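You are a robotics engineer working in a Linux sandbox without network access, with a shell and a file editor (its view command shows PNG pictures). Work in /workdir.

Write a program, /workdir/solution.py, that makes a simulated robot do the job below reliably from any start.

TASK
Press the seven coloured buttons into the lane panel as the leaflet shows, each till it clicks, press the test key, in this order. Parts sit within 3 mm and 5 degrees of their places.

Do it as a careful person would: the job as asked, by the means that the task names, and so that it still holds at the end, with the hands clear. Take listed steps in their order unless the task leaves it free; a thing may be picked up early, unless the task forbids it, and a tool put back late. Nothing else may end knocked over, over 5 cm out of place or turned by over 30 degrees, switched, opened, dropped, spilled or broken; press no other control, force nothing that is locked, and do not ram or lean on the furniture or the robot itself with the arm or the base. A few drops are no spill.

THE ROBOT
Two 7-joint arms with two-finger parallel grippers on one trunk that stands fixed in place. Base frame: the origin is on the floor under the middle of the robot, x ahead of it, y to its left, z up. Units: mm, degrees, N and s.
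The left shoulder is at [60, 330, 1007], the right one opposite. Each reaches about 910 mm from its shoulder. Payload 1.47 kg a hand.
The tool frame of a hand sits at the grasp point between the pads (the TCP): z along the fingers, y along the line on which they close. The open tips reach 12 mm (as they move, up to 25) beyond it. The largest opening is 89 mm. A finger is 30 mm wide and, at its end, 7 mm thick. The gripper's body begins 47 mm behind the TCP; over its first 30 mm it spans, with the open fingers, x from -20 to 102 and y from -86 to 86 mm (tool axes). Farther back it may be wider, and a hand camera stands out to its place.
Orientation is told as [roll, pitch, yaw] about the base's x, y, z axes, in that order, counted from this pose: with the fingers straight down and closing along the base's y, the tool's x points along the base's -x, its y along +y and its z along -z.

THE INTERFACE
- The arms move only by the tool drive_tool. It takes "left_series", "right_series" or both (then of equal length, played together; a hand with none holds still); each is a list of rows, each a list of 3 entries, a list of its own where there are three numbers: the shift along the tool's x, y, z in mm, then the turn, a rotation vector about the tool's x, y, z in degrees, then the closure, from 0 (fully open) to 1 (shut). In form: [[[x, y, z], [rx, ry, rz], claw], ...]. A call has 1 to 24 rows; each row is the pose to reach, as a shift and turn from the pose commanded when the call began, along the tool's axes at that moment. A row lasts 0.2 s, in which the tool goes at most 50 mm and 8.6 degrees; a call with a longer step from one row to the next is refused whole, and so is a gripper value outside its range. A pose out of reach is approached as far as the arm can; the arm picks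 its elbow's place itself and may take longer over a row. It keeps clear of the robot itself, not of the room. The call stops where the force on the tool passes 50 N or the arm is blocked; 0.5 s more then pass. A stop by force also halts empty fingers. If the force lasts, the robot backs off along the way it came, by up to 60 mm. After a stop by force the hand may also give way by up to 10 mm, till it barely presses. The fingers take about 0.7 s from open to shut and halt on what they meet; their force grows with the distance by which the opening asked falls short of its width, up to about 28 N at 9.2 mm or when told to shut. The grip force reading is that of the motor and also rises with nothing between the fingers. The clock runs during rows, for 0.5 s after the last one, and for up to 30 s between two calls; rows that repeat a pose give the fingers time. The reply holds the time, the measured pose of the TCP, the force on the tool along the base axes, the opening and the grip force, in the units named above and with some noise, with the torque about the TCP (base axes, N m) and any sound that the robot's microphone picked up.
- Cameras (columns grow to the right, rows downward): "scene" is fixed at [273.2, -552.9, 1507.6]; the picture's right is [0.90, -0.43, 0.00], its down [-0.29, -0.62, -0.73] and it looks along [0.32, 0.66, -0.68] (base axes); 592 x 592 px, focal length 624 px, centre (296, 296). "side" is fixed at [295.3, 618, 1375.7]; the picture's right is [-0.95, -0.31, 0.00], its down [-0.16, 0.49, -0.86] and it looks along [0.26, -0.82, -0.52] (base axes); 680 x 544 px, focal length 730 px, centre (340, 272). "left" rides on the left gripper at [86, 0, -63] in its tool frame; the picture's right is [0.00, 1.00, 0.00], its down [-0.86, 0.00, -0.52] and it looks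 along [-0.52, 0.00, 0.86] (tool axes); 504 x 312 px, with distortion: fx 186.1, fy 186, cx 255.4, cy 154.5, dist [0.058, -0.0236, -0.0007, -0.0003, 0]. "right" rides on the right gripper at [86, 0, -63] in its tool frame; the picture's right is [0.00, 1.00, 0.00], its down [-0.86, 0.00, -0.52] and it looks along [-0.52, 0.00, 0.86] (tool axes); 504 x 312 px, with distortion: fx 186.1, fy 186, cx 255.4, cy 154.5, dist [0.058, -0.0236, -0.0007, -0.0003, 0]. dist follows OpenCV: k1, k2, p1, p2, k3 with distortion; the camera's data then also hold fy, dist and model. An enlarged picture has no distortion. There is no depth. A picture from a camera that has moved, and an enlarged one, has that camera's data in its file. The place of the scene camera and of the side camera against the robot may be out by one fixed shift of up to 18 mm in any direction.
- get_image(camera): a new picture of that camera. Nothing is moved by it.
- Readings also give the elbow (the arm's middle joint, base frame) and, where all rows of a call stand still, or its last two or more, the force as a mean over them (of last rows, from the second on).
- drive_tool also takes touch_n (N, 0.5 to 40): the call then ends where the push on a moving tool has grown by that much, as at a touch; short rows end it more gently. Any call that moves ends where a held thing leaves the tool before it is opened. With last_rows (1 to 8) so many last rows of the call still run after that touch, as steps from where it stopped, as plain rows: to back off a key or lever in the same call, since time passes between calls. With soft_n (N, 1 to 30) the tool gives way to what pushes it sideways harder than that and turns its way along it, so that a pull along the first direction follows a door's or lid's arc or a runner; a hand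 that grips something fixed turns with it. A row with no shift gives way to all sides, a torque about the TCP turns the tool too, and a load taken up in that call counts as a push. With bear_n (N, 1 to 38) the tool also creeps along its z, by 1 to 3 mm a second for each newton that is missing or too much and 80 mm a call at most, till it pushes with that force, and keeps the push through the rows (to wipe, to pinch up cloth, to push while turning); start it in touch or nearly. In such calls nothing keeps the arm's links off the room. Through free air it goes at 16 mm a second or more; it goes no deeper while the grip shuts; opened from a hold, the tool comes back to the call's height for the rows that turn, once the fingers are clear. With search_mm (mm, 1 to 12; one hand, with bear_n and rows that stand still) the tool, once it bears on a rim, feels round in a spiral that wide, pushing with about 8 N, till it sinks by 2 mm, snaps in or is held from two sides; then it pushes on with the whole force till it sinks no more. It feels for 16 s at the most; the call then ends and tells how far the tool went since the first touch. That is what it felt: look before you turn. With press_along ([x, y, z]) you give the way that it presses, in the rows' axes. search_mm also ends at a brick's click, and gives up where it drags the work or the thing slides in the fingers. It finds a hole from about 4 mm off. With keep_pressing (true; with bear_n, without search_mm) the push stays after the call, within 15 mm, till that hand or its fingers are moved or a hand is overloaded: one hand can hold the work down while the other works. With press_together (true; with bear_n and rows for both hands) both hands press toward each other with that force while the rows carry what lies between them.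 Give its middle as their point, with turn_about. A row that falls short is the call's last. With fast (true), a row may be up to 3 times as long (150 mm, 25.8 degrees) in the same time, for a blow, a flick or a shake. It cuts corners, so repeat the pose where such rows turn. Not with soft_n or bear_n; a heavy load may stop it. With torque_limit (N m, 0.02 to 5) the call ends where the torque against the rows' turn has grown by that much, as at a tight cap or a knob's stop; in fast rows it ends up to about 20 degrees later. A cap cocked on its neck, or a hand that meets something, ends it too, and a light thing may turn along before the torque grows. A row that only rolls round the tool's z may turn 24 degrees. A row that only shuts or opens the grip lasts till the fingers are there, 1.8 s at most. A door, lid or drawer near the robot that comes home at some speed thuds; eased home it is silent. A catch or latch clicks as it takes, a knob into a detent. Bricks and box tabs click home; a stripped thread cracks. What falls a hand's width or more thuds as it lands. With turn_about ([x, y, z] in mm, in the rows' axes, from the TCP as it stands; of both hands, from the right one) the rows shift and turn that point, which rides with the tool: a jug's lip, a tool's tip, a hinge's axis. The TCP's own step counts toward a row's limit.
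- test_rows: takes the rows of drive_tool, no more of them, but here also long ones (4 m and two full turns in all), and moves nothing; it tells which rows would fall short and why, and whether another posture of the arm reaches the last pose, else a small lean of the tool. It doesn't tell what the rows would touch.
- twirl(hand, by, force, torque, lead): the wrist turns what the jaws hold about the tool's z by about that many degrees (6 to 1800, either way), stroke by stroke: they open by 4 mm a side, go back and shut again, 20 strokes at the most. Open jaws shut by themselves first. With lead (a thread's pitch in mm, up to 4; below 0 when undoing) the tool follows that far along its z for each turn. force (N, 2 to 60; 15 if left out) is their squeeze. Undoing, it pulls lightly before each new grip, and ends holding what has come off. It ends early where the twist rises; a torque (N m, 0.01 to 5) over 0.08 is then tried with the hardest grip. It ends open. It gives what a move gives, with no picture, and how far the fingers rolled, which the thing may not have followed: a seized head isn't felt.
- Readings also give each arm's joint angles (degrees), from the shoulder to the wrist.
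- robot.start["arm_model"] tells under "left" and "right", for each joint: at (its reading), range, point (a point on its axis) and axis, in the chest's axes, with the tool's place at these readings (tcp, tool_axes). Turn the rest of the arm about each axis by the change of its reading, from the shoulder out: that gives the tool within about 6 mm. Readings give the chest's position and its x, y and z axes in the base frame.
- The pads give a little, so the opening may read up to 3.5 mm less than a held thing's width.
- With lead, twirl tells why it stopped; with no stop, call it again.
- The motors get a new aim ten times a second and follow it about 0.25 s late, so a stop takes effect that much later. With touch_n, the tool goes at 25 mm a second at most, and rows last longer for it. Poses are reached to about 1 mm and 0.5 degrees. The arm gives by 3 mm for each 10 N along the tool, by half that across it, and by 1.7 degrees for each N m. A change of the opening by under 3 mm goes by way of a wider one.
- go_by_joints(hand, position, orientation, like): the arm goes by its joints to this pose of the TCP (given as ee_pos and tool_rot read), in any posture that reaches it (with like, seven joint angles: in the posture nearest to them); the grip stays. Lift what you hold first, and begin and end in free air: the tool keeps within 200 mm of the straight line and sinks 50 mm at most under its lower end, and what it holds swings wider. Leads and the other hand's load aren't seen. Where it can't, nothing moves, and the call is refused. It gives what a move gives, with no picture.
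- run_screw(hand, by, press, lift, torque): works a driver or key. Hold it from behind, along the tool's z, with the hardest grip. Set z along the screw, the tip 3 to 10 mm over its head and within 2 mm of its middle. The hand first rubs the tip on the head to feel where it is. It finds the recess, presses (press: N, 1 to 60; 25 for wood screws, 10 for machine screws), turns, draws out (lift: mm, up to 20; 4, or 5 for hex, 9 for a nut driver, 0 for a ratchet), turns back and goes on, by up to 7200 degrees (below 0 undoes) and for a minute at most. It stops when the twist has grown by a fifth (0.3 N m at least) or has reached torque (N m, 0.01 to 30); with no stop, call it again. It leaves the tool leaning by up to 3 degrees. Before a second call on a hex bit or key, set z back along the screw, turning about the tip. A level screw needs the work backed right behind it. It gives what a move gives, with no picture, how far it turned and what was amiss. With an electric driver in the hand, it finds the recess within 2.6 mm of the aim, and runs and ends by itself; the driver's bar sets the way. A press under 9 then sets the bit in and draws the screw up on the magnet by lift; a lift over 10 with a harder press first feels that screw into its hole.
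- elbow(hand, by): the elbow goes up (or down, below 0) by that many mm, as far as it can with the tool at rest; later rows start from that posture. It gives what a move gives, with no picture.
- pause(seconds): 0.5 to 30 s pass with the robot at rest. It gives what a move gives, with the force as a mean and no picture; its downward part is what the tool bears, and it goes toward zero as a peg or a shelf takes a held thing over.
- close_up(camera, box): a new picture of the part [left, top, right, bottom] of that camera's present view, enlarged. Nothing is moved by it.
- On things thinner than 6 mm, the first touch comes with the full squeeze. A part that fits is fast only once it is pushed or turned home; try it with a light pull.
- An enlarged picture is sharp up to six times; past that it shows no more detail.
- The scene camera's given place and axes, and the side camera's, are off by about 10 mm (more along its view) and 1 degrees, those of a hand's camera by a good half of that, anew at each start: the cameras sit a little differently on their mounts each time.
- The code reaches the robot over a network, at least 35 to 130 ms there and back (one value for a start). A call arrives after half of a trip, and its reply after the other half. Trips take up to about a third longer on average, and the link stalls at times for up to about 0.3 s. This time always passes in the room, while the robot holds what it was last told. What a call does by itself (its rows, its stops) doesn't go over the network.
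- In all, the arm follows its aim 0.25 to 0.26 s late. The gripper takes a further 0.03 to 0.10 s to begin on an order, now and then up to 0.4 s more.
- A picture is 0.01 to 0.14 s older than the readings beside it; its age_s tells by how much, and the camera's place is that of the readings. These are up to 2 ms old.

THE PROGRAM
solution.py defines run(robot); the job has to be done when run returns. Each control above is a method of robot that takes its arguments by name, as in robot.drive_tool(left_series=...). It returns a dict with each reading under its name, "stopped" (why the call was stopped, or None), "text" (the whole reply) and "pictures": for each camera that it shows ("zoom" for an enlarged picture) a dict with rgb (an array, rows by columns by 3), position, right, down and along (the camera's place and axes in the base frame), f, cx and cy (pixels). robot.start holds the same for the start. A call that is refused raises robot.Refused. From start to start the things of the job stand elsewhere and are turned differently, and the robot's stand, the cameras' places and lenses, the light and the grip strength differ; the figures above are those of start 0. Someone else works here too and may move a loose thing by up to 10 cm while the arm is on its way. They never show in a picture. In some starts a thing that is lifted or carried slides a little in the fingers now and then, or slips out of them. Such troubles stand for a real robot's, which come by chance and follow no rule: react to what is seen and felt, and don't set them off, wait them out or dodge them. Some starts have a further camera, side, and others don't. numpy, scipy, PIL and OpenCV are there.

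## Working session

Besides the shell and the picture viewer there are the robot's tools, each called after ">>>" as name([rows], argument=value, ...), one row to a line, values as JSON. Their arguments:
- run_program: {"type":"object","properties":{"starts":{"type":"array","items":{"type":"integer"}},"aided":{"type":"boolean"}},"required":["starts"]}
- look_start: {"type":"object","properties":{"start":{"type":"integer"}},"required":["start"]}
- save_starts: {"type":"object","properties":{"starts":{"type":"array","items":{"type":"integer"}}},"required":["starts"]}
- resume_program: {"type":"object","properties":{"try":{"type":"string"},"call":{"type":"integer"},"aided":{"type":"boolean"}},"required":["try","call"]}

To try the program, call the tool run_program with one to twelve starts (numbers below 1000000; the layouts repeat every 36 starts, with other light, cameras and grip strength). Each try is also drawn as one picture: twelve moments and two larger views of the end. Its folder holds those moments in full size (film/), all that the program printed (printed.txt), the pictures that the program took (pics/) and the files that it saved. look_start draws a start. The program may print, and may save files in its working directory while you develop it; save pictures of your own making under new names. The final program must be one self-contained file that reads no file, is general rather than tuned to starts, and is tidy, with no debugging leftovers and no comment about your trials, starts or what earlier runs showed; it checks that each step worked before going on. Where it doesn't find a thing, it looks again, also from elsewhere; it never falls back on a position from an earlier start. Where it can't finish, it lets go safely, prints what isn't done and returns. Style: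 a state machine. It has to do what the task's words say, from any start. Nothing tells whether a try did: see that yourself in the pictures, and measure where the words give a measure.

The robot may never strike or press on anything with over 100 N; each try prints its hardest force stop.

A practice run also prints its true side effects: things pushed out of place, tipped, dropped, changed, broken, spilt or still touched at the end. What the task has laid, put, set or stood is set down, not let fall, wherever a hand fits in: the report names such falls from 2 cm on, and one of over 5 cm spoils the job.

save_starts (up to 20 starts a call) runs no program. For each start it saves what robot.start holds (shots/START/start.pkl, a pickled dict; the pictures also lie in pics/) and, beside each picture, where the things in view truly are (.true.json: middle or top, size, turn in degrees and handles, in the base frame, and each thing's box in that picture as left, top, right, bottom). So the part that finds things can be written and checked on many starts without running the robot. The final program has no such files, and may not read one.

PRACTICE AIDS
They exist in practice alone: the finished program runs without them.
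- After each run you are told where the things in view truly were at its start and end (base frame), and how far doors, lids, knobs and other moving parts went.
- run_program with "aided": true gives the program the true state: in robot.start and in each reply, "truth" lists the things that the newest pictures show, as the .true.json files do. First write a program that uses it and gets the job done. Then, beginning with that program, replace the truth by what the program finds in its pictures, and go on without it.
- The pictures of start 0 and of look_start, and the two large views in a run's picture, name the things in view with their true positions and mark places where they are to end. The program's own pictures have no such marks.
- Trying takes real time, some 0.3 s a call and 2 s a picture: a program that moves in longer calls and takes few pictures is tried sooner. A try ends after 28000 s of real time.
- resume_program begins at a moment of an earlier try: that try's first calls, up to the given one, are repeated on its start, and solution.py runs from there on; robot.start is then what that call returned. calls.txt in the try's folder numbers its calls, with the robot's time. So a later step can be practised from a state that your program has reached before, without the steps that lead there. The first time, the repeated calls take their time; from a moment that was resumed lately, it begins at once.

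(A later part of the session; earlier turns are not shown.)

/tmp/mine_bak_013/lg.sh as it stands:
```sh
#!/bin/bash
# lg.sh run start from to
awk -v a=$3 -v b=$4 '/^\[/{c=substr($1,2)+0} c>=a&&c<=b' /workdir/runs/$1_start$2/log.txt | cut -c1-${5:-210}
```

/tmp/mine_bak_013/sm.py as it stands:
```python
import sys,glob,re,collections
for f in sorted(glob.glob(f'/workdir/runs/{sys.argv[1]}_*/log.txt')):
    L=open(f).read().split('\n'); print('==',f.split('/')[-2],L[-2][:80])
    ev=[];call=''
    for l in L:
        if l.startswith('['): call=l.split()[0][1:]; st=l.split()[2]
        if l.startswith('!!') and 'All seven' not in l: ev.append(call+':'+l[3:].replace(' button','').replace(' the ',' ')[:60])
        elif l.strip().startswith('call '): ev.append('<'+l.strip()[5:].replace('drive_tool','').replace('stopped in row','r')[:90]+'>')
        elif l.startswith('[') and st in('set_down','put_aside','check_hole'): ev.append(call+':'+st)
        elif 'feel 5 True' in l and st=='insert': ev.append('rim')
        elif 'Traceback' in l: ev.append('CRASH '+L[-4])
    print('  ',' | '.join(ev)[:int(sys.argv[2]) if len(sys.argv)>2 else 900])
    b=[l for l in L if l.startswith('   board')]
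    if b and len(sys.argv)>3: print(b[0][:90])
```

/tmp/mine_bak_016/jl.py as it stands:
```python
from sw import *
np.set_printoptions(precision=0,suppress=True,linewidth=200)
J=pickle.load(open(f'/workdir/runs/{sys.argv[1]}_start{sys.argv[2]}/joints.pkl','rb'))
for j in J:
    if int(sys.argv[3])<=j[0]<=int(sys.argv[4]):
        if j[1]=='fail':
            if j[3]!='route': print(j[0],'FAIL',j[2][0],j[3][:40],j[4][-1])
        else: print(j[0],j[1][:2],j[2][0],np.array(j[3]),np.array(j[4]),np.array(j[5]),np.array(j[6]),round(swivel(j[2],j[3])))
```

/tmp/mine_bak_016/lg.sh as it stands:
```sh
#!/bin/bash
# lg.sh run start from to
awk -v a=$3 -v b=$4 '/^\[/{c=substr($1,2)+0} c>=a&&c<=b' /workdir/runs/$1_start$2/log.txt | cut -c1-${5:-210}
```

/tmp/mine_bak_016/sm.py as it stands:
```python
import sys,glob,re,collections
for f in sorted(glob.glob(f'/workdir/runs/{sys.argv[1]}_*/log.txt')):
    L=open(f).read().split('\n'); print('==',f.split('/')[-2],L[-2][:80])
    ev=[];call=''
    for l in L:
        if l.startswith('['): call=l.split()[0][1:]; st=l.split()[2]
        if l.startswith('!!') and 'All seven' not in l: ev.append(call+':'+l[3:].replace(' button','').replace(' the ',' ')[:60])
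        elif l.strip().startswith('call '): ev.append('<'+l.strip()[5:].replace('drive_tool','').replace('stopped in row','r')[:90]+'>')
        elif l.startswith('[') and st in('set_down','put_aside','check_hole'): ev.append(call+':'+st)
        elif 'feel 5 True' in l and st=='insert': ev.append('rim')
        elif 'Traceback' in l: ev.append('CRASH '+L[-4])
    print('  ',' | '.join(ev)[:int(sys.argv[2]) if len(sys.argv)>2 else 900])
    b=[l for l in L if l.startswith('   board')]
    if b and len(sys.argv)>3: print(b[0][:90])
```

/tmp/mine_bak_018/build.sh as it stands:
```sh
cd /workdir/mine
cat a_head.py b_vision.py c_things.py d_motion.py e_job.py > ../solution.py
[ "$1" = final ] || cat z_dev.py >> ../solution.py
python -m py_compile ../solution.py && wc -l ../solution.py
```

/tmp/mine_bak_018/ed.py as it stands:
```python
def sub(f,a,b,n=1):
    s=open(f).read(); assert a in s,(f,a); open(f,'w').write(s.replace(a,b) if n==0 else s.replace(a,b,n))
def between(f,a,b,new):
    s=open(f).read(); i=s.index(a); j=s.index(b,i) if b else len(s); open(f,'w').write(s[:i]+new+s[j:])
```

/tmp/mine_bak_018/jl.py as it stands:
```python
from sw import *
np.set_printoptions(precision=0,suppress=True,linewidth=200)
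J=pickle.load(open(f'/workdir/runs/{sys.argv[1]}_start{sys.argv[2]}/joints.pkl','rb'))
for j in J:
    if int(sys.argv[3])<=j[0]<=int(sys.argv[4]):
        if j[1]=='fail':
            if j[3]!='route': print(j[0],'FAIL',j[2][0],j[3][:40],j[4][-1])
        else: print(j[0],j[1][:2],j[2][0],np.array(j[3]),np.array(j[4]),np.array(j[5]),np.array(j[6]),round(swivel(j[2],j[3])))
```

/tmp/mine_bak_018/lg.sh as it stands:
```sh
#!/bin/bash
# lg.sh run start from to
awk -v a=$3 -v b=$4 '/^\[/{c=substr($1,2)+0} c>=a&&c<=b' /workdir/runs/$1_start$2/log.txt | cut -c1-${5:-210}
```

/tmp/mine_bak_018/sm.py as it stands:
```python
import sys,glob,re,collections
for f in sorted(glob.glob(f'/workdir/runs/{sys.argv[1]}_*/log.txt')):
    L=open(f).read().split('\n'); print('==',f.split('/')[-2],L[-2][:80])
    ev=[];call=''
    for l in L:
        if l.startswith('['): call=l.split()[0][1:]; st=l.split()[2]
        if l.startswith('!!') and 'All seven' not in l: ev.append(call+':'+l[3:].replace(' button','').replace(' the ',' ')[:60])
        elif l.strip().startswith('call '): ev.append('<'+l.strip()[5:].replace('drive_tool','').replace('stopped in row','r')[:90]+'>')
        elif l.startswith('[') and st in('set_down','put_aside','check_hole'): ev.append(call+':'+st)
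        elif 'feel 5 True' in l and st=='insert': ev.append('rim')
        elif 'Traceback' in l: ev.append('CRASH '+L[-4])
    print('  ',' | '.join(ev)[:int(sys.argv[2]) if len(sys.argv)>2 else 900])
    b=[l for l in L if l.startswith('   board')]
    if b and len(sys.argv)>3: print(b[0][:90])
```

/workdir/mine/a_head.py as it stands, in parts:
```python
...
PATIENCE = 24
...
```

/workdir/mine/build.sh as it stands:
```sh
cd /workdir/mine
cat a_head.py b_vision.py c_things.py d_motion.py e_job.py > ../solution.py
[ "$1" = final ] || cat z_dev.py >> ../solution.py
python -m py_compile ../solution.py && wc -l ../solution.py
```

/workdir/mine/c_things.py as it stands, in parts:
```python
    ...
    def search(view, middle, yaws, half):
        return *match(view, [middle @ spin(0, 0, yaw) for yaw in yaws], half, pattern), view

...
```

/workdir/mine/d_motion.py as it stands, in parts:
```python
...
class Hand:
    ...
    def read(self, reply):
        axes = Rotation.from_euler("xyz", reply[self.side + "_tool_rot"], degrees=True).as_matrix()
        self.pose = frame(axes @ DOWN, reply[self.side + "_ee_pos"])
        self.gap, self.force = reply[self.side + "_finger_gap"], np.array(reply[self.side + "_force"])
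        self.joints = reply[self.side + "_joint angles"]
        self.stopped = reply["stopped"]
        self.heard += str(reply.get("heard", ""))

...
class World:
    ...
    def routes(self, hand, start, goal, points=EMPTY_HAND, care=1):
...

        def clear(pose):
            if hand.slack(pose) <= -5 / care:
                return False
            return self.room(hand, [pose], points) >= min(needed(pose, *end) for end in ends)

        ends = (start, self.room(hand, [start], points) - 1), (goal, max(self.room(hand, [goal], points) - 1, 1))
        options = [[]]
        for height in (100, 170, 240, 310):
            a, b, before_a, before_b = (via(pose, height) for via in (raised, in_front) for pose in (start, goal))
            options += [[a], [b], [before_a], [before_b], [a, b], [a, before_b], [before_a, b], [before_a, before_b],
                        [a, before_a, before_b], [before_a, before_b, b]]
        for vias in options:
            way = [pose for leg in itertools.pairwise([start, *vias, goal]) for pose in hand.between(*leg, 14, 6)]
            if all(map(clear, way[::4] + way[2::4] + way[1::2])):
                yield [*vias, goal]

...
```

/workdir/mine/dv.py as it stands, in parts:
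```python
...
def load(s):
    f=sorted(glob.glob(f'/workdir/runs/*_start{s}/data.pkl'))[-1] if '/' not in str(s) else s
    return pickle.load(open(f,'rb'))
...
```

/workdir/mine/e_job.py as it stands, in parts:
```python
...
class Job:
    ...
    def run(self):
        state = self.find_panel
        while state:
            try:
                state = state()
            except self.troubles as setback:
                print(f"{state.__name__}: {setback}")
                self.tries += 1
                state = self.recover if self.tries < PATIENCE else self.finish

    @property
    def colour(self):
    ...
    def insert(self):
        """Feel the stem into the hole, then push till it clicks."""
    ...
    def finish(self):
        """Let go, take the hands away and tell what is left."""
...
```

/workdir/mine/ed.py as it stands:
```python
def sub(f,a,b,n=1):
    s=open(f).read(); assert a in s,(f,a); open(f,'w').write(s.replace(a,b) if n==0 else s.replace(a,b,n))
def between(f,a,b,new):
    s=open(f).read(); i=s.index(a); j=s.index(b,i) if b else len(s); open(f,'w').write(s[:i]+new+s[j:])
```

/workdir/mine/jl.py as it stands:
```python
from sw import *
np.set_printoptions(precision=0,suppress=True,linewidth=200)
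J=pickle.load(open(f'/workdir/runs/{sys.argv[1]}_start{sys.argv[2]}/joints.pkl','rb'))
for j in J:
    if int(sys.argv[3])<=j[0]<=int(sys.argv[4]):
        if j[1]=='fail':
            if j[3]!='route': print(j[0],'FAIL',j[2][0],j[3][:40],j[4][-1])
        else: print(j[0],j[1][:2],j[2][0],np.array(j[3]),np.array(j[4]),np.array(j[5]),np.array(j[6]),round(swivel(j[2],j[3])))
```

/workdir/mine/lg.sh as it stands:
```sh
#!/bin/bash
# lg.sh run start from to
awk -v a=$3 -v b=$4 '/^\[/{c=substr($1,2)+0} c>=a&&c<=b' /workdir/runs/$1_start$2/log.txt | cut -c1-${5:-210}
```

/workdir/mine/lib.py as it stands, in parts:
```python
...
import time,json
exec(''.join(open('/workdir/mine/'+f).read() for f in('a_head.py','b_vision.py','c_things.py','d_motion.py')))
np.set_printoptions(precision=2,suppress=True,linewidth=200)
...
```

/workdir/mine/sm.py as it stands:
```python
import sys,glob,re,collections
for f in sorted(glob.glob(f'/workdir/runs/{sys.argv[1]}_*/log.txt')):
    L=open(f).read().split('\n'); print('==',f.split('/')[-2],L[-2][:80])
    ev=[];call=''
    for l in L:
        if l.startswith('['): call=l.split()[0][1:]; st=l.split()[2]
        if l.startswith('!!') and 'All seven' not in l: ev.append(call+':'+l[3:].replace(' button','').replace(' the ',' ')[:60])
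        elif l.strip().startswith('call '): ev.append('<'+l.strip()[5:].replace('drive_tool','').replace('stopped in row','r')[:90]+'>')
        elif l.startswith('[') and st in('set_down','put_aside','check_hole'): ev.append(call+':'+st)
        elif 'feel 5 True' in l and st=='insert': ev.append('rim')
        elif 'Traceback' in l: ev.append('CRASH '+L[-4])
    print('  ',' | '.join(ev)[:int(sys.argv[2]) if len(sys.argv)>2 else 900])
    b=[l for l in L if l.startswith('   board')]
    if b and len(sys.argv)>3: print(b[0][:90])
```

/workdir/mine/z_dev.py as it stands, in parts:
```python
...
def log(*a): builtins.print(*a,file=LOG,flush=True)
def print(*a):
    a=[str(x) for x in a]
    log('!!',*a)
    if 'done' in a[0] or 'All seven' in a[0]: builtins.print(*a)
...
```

```bash
cd /workdir/mine; python sm.py 022 500; awk '/locate black/{f=1} f' /workdir/runs/022_start2003/log.txt | grep -vE 'board|cpu' | head -42 | cut -c1-230
```

```text
== 022_start10059 END 556.6 calls 347 real 684 cpu 88
   rim | rim | rim | rim | rim
== 022_start11066 END 582.8 calls 379 real 753 cpu 105
   195:approach: yellow is no longer where it was | rim
== 022_start12073 END 574.9 calls 341 real 796 cpu 116
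   117:set_down
== 022_start13080 END 634.4 calls 408 real 828 cpu 128
   166:set_down | <307  r 9 (right hand): the held thing left the tool; the commanded pose is now the measure> | 305:carry: right hand did not get through (stopped in row 9 (rig | 309:check_hole | 358:set_down
== 022_start2003 END 1264.8 calls 914 real 1422 cpu 285
   <199   heard thud> | <200  r 2 (right hand): the held thing left the tool; the commanded pose is now the measure> | 197:carry: right hand did not get through (stopped in row 2 (rig | 202:check_hole | 260:set_down | 287:set_down | 353:locate: black is not in sight | 404:locate: black is not in sight | 453:locate: black is not in sight | 502:locate: black is not in sight | 558:locate: black is not in sight | 604:locate: black is not in sight | 654:locate: black is not in sight | 700:locate: black 
== 022_start3010 END 674.9 calls 403 real 861 cpu 121
   119:set_down | 154:set_down | rim
== 022_start4017 END 467.0 calls 298 real 607 cpu 81
   
== 022_start5024 END 581.5 calls 380 real 764 cpu 108
   261:set_down
== 022_start6031 END 565.2 calls 369 real 727 cpu 99
   101:approach: red is no longer where it was | 155:set_down
== 022_start7038 END 497.8 calls 313 real 628 cpu 82
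   rim
== 022_start8045 END 589.5 calls 375 real 743 cpu 103
   246:locate: black is not in sight
== 022_start9052 END 766.9 calls 444 real 901 cpu 151
   107:approach: red is no longer where it was | 167:set_down | 202:set_down
[353 542s] locate black left tries 0
     best_sighting black 0.21 [297.4   6.5 746.1] tilt 86 178
     best_sighting None 0.48 [468.3 -31.7 742.6] tilt 144 109
     best_sighting None 0.47 [532.6 -36.3 741.1] tilt 143 23
     best_sighting black 0.26 [530.5 347.7 751. ] tilt 119 180
!! locate: the black button is not in sight
[372 573s] recover black left tries 2
[375 580s] survey black left tries 2
   spots [('orange', 0.48, [491, 75]), ('blue', 0.23, [241, -128]), ('black', 0.16, [519, 7]), ('black', 0.14, [891, -160]), ('white', 0.14, [776, 40]), ('white', 0.14, [539, 57]), ('white', 0.13, [766, 150]), ('white', 0.12, [784
[404 608s] locate black left tries 2
     best_sighting None 0.47 [530.4  18.  741.4] tilt 143 62
     best_sighting green 0.16 [ 885.5 -171.7  759. ] tilt 14 99
     best_sighting black 0.17 [ 248.5 -135.6  746.7] tilt 80 -129
     best_sighting black 0.21 [284.8 -60.9 752.9] tilt 89 -99
!! locate: the black button is not in sight
[420 635s] recover black left tries 4
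[422 640s] survey black left tries 4
   spots [('orange', 0.42, [494, 70]), ('white', 0.25, [734, 345]), ('white', 0.23, [734, 430]), ('black', 0.23, [766, 317]), ('blue', 0.17, [241, 90]), ('black', 0.16, [294, 10]), ('blue', 0.14, [241, 320]), ('black', 0.14, [714,
[453 670s] locate black right tries 4
     best_sighting white 0.41 [772.9 317.8 766.5] tilt 93 -98
     best_sighting None 0.24 [743.8 344.5 749. ] tilt 85 -177
     best_sighting None 0.17 [722.2 349.5 755.2] tilt 159 101
!! locate: the black button is not in sight
[468 696s] recover black left tries 6
[471 704s] survey black left tries 6
   spots [('orange', 0.54, [494, 75]), ('white', 0.26, [734, 427]), ('black', 0.17, [571, 5]), ('white', 0.15, [784, 177]), ('white', 0.14, [539, 62]), ('white', 0.14, [759, 447]), ('white', 0.12, [779, 37]), ('blue', 0.11, [241, 
[502 732s] locate black right tries 6
     best_sighting None 0.48 [557.6  15.6 741.8] tilt 143 155
     best_sighting None 0.25 [518.3  56.8 756.1] tilt 93 16
     best_sighting None 0.19 [762.6 442.7 761.4] tilt 151 -137
     best_sighting white 0.36 [730.5 414.1 749.2] tilt 93 5
!! locate: the black button is not in sight
[524 769s] recover black left tries 8
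[526 774s] survey black left tries 8
   spots [('orange', 0.51, [496, 72]), ('black', 0.38, [294, 15]), ('white', 0.22, [784, 180]), ('white', 0.2, [734, 422]), ('blue', 0.16, [241, 90]), ('black', 0.16, [471, -48]), ('black', 0.14, [519, 360]), ('white', 0.14, [529,
[558 807s] locate black right tries 8
     best_sighting black 0.23 [281.7  21.6 751.8] tilt 95 -21
     best_sighting black 0.28 [444.8   5.8 772.7] tilt 90 2
     best_sighting black 0.21 [278.7 187.4 746.5] tilt 86 16
     best_sighting black 0.23 [540.2 307.3 749.4] tilt 149 -175
!! locate: the black button is not in sight
[574 831s] recover black right tries 10
```

```bash
cd /workdir/mine; ./lg.sh 022 2003 180 235 330 | grep -vE 'board|cpu'; python jl.py 022 2003 186 203 | cut -c1-140; cat > t_tr.py <<'E'
import sys,pickle
D=pickle.load(open(f'/workdir/runs/{sys.argv[1]}_start{sys.argv[2]}/data.pkl','rb')); last={}
for d in D:
    for n,t in d['truth'].items():
        if 'lane button' in n:
            v=(t['centre'],t['tilt'])
            if n in last and (max(abs(a-b) for a,b in zip(v[0],last[n][0]))>3) and int(sys.argv[3])<=d['call']<=int(sys.argv[4]): print(d['call'],d['tag'],n[:-12],last[n],'->',v)
            last[n]=v
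E
python t_tr.py 022 2003 180 360
```

```text
[180 260s] advance green right tries 1
[180 260s] locate yellow right tries 0
     best_sighting yellow 0.81 [640.1  54.  758. ] tilt 0 0
   err [-1.9 -1.   0. ] tilt 0
[184 265s] choose yellow right tries 1
   plan right follow 0 cost -7 take [641.4  56.2 789.   10.4  -6.  120. ] put [553.8 161.9 876.9  12.6 -60.2 114.4] grip [-8.9  0.  29.8]
[185 265s] approach yellow right tries 1
     best_sighting yellow 0.81 [640.4  53.9 758. ] tilt 0 0
   err [-1.6 -1.1  0. ] tilt 0
[188 273s] grasp yellow right tries 1
     feel 5 False rest [ 0.   1.8 -0.7] F [ 0.2  0.2 -1. ]  
   gap 23.1 grip [-8.8  0.  30.8]
[197 287s] carry yellow right tries 1
     call 199 drive_tool  heard thud
     call 200 drive_tool stopped in row 2 (right hand): the held thing left the tool; the commanded pose is now the measured one heard thud
!! carry: the right hand did not get through (stopped in row 2 (right hand): the held thing left the tool; the commanded pose is now the measured one)
[200 294s] recover yellow right tries 2
[202 297s] check_hole yellow right tries 2
[206 299s] survey yellow right tries 2
   spots [('orange', 0.51, [496, 72]), ('blue', 0.45, [446, -105]), ('black', 0.39, [294, 15]), ('white', 0.19, [784, 180]), ('white', 0.17, [736, 422]), ('black', 0.17, [471, -48]), ('white', 0.15, [351, 157]), ('black', 0.14, [521, -45]), ('black', 0.14, [519, 357]), ('white', 0.14, [534, 57]), ('black', 0.13, [521, 5])]
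[234 324s] locate yellow right tries 2
     best_sighting white 0.35 [730.2 414.3 746. ] tilt 95 3
     best_sighting None 0.83 [348.9 157.7 757.4] tilt 180 -158
   err [-1.1  0.7 -0.6] tilt 180
187 dr r [ 19.  46.  18.  79. -10.  47. -23.] [638.  49. 833.] [   0.   12. -120.] [ 288. -235. 1176.] 13
189 dr r [ 19.  47.  18.  78. -10.  46. -24.] [639.  50. 816.] [  -0.   12. -120.] [ 290. -238. 1169.] 13
190 dr r [ 19.  47.  18.  78. -10.  46. -24.] [639.  51. 818.] [  -0.   12. -120.] [ 289. -235. 1166.] 13
191 dr r [ 19.  47.  18.  79. -10.  45. -23.] [638.  50. 819.] [   0.   12. -120.] [ 287. -236. 1173.] 13
192 dr r [ 20.  51.  17.  77. -10.  43. -23.] [643.  55. 790.] [   0.   12. -120.] [ 297. -224. 1153.] 13
193 dr r [ 20.  51.  17.  77. -10.  44. -23.] [641.  57. 788.] [  -0.   12. -120.] [ 297. -228. 1152.] 13
194 dr r [ 20.  51.  17.  76. -10.  44. -23.] [642.  57. 788.] [  -0.   12. -120.] [ 297. -224. 1149.] 13
195 dr r [ 20.  50.  17.  77. -11.  43. -23.] [641.  56. 790.] [   0.   12. -120.] [ 294. -228. 1154.] 13
196 dr r [ 20.  50.  17.  77. -11.  43. -23.] [641.  56. 790.] [   0.   12. -120.] [ 294. -228. 1154.] 13
197 dr r [ 20.  48.  18.  76. -10.  47. -23.] [642.  58. 824.] [  -0.   12. -120.] [ 290. -231. 1166.] 13
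199 dr r [  48.   22.   14.  116. -100.   47.   74.] [452. 160. 907.] [ 56.  31. -97.] [ 152. -206. 1260.] 5
200 dr r [  48.   22.   14.  115. -100.   47.   74.] [458. 158. 906.] [ 56.  31. -98.] [ 156. -207. 1258.] 5
202 dr r [  48.   22.   14.  115. -100.   46.   74.] [455. 161. 907.] [ 56.  31. -97.] [ 153. -201. 1261.] 5
184 locate green ([547.0, 222.0, 881.0], 55) -> ([579.0, 220.0, 858.0], 55)
206 check_hole yellow ([642.0, 55.0, 758.0], 0) -> ([350.0, 157.0, 758.0], 180)
206 check_hole black ([373.0, 108.0, 758.0], 0) -> ([226.0, 98.0, 19.0], 151)
261 set_down yellow ([350.0, 157.0, 758.0], 180) -> ([401.0, 244.0, 800.0], 120)
272 locate yellow ([401.0, 244.0, 800.0], 120) -> ([392.0, 233.0, 752.0], 90)
288 set_down yellow ([392.0, 233.0, 752.0], 90) -> ([440.0, 249.0, 798.0], 1)
299 locate yellow ([440.0, 249.0, 798.0], 1) -> ([442.0, 249.0, 758.0], 0)
315 insert yellow ([442.0, 249.0, 758.0], 0) -> ([545.0, 157.0, 880.0], 55)
328 locate yellow ([545.0, 157.0, 880.0], 55) -> ([579.0, 160.0, 858.0], 55)
344 insert blue ([446.0, -104.0, 758.0], 0) -> ([508.0, 342.0, 831.0], 55)
360 locate blue ([508.0, 342.0, 831.0], 55) -> ([545.0, 340.0, 809.0], 55)
```

```bash
cd /workdir/mine; cat > t_slip.py <<'E'
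import glob,re,pickle,os,numpy as np
np.set_printoptions(precision=0,suppress=True)
for f in sorted(glob.glob('/workdir/runs/*/log.txt')):
    L=open(f).read().split('\n'); d=os.path.dirname(f)
    for i,l in enumerate(L):
        if ('left the tool' in l and l.strip().startswith('call')) or (l.startswith('!!') and 'slipped' in l):
            st=[x for x in L[:i] if x.startswith('[')][-1]; c0=int(st[1:].split()[0]); col=st.split()[3]
            m=re.search(r'call (\d+).*row (\d+)',l); c=int(m.group(1)) if m else c0
            try:
                D=pickle.load(open(d+'/data.pkl','rb')); J=pickle.load(open(d+'/joints.pkl','rb'))
                pos=[np.array(j[4]) for j in J if j[1]!='fail' and j[0]<=c][-1]
                a=[x for x in D if x['call']<c][-1]['truth'][col+' lane button']; b=[x for x in D if x['call']>c][2]['truth'][col+' lane button']
                print(d.split('/')[-1],st[:34],m and m.groups(),'from',a['centre'],'hand',pos,'lands',b['centre'],b['tilt'])
            except Exception as e: print(d.split('/')[-1],st[:34],m and m.groups(),type(e).__name__)
E
python t_slip.py; ls /workdir/runs | wc -l
```

```text
019_start200 [263 380s] carry black right tries ('265', '19') from [597.0, -118.0, 758.0] hand [509.  -5. 845.] lands [453.0, 23.0, 752.0] 90
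022_start13080 [305 485s] carry orange right trie ('307', '9') from [411.0, -169.0, 758.0] hand [446.   6. 843.] lands [446.0, -170.0, 752.0] 90
022_start2003 [197 287s] carry yellow right trie ('200', '2') from [642.0, 55.0, 758.0] hand [458. 158. 906.] lands [350.0, 157.0, 758.0] 180
92
```

```bash
cd /workdir/mine; ./lg.sh 019 200 250 266 200 | grep -E 'plan|gap|feel|err'; ./lg.sh 022 13080 290 306 200 | grep -E 'plan|gap|feel|err'; grep -l thud /workdir/runs/*/log.txt; ls /workdir/runs/*/log.txt | wc -l; grep -h ' gap ' /workdir/runs/0{16,19,20,22}*/log.txt | awk '{print int($2*2)/2}' | sort -n | uniq -c | tr '\n' ';'; python - <<'E'
import glob,re,numpy as np
for f in sorted(glob.glob('/workdir/runs/0[12][0-9]*/log.txt')):
    for l in open(f):
        m=re.search(r'in_fingers (\S+) \[(.*?)\] exp \[(.*?)\] true \[(.*?)\] swivel (\S+)',l)
        if m:
            e,t=(np.array(m.group(k).split(),float) for k in (3,4))
            if np.linalg.norm(e-t)>2.8: print(f.split('/')[-2],l.strip()[:120])
E
```

```text
   err [ 1.4 -0.7  0.4] tilt 0
     feel 5 False rest [ 0.5  0.1 -1.7] F [ 0.1 -0.  -0.3]  
   gap 23.4 grip [ 9.3  0.  29.6]
   plan right follow 0 cost -14 take [ 409.8 -169.1  786.3    0.     0.   135. ] put [521.2 169.7 824.8  -0.1 -55.  135.1] grip [-0.   0.  28.5]
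   err [-1.2 -0.1 -0.2] tilt 0
     feel 5 False rest [0.6 0.1 0.3] F [-0.4 -0.2  0.6]  
   gap 23.5 grip [ 0.   0.  28.5]
/workdir/runs/022_start2003/log.txt
86
      5 15.5;      2 16;     31 23;    204 23.5;    119 24;012_start40 in_fingers 0.83 [-1.6  1.  24.3] exp [-3.2  0.6 27.3] true [ 0.2  0.  27.3] swivel 10.5
013_start41 in_fingers 0.86 [-13.2  -0.2  31.1] exp [-12.8   0.   29.3] true [-15.5  -0.   32.4] swivel 2.8
016_start119 in_fingers 0.77 [12.3 -0.1 30.4] exp [13.9  0.  27.9] true [11.6 -0.5 30.3] swivel 8.3
019_start195 in_fingers 0.87 [-1.2  0.6 31.5] exp [-0.2  0.  28.3] true [-0.9  0.3 31. ] swivel 0.8
019_start200 in_fingers 0.78 [-1.7  1.  31.6] exp [ 0.2 -0.  28.1] true [-3.   0.2 31.4] swivel 3.5
020_start205 in_fingers 0.75 [-1.7  0.5 30. ] exp [-0.4 -0.  28.1] true [-2.1 -0.7 30.4] swivel 0.8
```

```bash
cd /workdir/mine; cat > t_route.py <<'E'
import sys,pickle,glob,numpy as np,re,collections
np.set_printoptions(precision=0,suppress=True,linewidth=200)
H=collections.Counter()
for f in sorted(glob.glob(f'/workdir/runs/{sys.argv[1]}/log.txt')):
    J=pickle.load(open(f.replace('log.txt','joints.pkl'),'rb'))
    for l in open(f):
        if l.startswith('[') and l.split()[2]=='carry':
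            c=int(l[1:].split()[0]); r=[j for j in J if j[1]=='fail' and j[3]=='route' and j[0]>c][0][4][0]
            s=[j[4] for j in J if j[1]!='fail' and j[0]<=c][-1]
            if len(sys.argv)>2: print(l.split()[3],np.array(s),*[np.array(p) for p in r])
            if r: H[(len(r),int(round((max(p[2] for p in r)-740)/35)*35))]+=1
print(sorted(H.items()))
E
python t_route.py 022_start2003 v; python t_route.py '02[02]_*'
```

```text
red [ 352. -114.  824.] [520. 342. 899.  14. -57.  99.]
white [433. 114. 821.] [522. 280. 897.   0. -55. 120.]
green [443. 207. 821.] [522. 220. 897.   0. -55. 120.]
yellow [642.  58. 824.] [642.  58. 910.  11.  -6. 120.] [421.  58. 910.  11.  -6. 120.] [421. 162. 910.  13. -60. 114.] [521. 162. 900.  13. -60. 114.]
yellow [355. 159. 822.] [ 384.  226.  817.   24.  -11. -215.]
yellow [398. 241. 808.] [ 427.  235.  808.   47.  -47. -225.]
yellow [440. 254. 824.] [ 520.  163.  897.   13.  -51. -111.]
blue [ 444. -103.  821.] [ 444. -103.  840.    0.    0.  -90.] [ 488.  340.  847.    0.  -55. -150.]
[((1, 70), 2), ((1, 140), 3), ((1, 175), 1), ((2, 105), 1), ((4, 175), 1)]
[((1, 70), 9), ((1, 105), 28), ((1, 140), 44), ((1, 175), 16), ((2, 105), 40), ((2, 140), 18), ((2, 175), 5), ((2, 315), 1), ((3, 105), 2), ((3, 175), 1), ((3, 245), 3), ((4, 105), 8), ((4, 140), 3), ((4, 175), 10)]
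```

```bash
cd /workdir/mine; cat > /tmp/e7.py <<'E'
import sys,re; sys.path.insert(0,'/workdir/mine')
from ed import *
a,b,c,m,j,z=('/workdir/mine/'+n+'.py' for n in 'a_head b_vision c_things d_motion e_job z_dev'.split())
sub(m,'(100, 170, 240, 310)','(100, 135, 170, 240, 310)')
sub(j,'''        while state:
''','''        while state != self.finish and self.tries < PATIENCE:
''')
sub(j,'''                state = self.recover if self.tries < PATIENCE else self.finish
''','''                state = self.recover
        self.finish()
''')
E
python /tmp/e7.py; sh build.sh final; sed -n '1,40p;/def put_aside/,$p' e_job.py
```

```text
1407 ../solution.py


# ---------------------------------------------------------------- the job

class Job:
    """The state machine: each state is a method that returns the next one, or raises a Setback."""

    def __init__(self, robot):
        self.troubles = Setback, robot.Refused, ValueError, cv2.error
        self.hands = [Hand(robot, side) for side in ("left", "right")]
        self.hand = self.hands[0]
        self.world = self.board = None
        self.calibrated, self.seated, self.tested = False, 0, False
        self.tries = self.surveys = 0
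        self.spots, self.looked_in_vain = [], []
        self.closeups = self.button = self.planner = self.plan = self.grip = None
        self.at_hole, self.failed_poses, self.set_downs = False, [], []

    def run(self):
        state = self.find_panel
        while state != self.finish and self.tries < PATIENCE:
            try:
                state = state()
            except self.troubles as setback:
                print(f"{state.__name__}: {setback}")
                self.tries += 1
                state = self.recover
        self.finish()

    @property
    def colour(self):
        return COLOURS[self.seated]

    @property
    def hole(self):
        return self.hand.panel @ shift(*HOLES[self.seated])

    # ------------------------------------------------------------ moves

    def route(self, hand, goal, points=EMPTY_HAND):
    def put_aside(self):
        """Set the held button on a free place of the table, upright if that can be done."""
        hand = self.hand
        self.at_hole = False
        for follow in (1, 2):
            puts = self.planner.puts(hand, self.grip, follow)
            for cost, put in [(cost, put) for cost, put in puts if not self.doubt(put)][:4]:
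                self.plan = Plan(cost, hand, self.grip, hand.pose, put, follow)
                if self.travel(self.before(self.plan), loaded_hand(self.grip)):
                    return self.set_down
        for place in self.planner.places:
            axes = attitude(0, 0, hand.coordinates(hand.pose)[5])
            way = axes @ self.grip[:3, 2]
            origin = resting(angle(way, UP), heading(way), place, self.world.table)[:3, 3] - axes @ self.grip[:3, 3]
            self.plan = Plan(0, hand, self.grip, hand.pose, frame(axes, origin), 2)
            if not self.doubt(self.plan.put) and self.travel(self.before(self.plan), loaded_hand(self.grip)):
                return self.set_down
        raise Setback(f"there is no place for the {self.colour} button")

    def recover(self):
        """Back away after a setback, and take the job up again from what is sure."""
        hand = self.hand
        if self.plan:
            self.failed_poses += [self.plan.take, self.plan.put]
        self.plan = None
        hand.wait(1)
        if self.world is None:
            return self.find_panel
        if not hand.holding:
            hand.set_gap(WORK_GAP)
        self.withdraw()
        self.untwist()
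        if not self.calibrated:
            for hand in self.hands:
                self.park(hand)
            return self.find_panel
        if hand.holding:
            return self.put_aside
        if self.seated == len(COLOURS):
            return self.test
        if self.board is None:
            return self.measure_board
        return self.check_hole if self.at_hole else self.survey

    def finish(self):
        """Let go, take the hands away and tell what is left."""
        for _ in range(4):
            with contextlib.suppress(*self.troubles):
                if self.hand.holding and self.recover() == self.put_aside:
                    self.put_aside()()
        for hand in self.hands if self.world else ():
            with contextlib.suppress(*self.troubles):
                self.park(hand)
        left = [f"the {colour} button" for colour in COLOURS[self.seated:]] + ["the test key"] * (not self.tested)
        print("Not done: " + ", ".join(left) if left else "All seven buttons clicked home and the test key is pressed.")


def run(robot):
    Job(robot).run()
```

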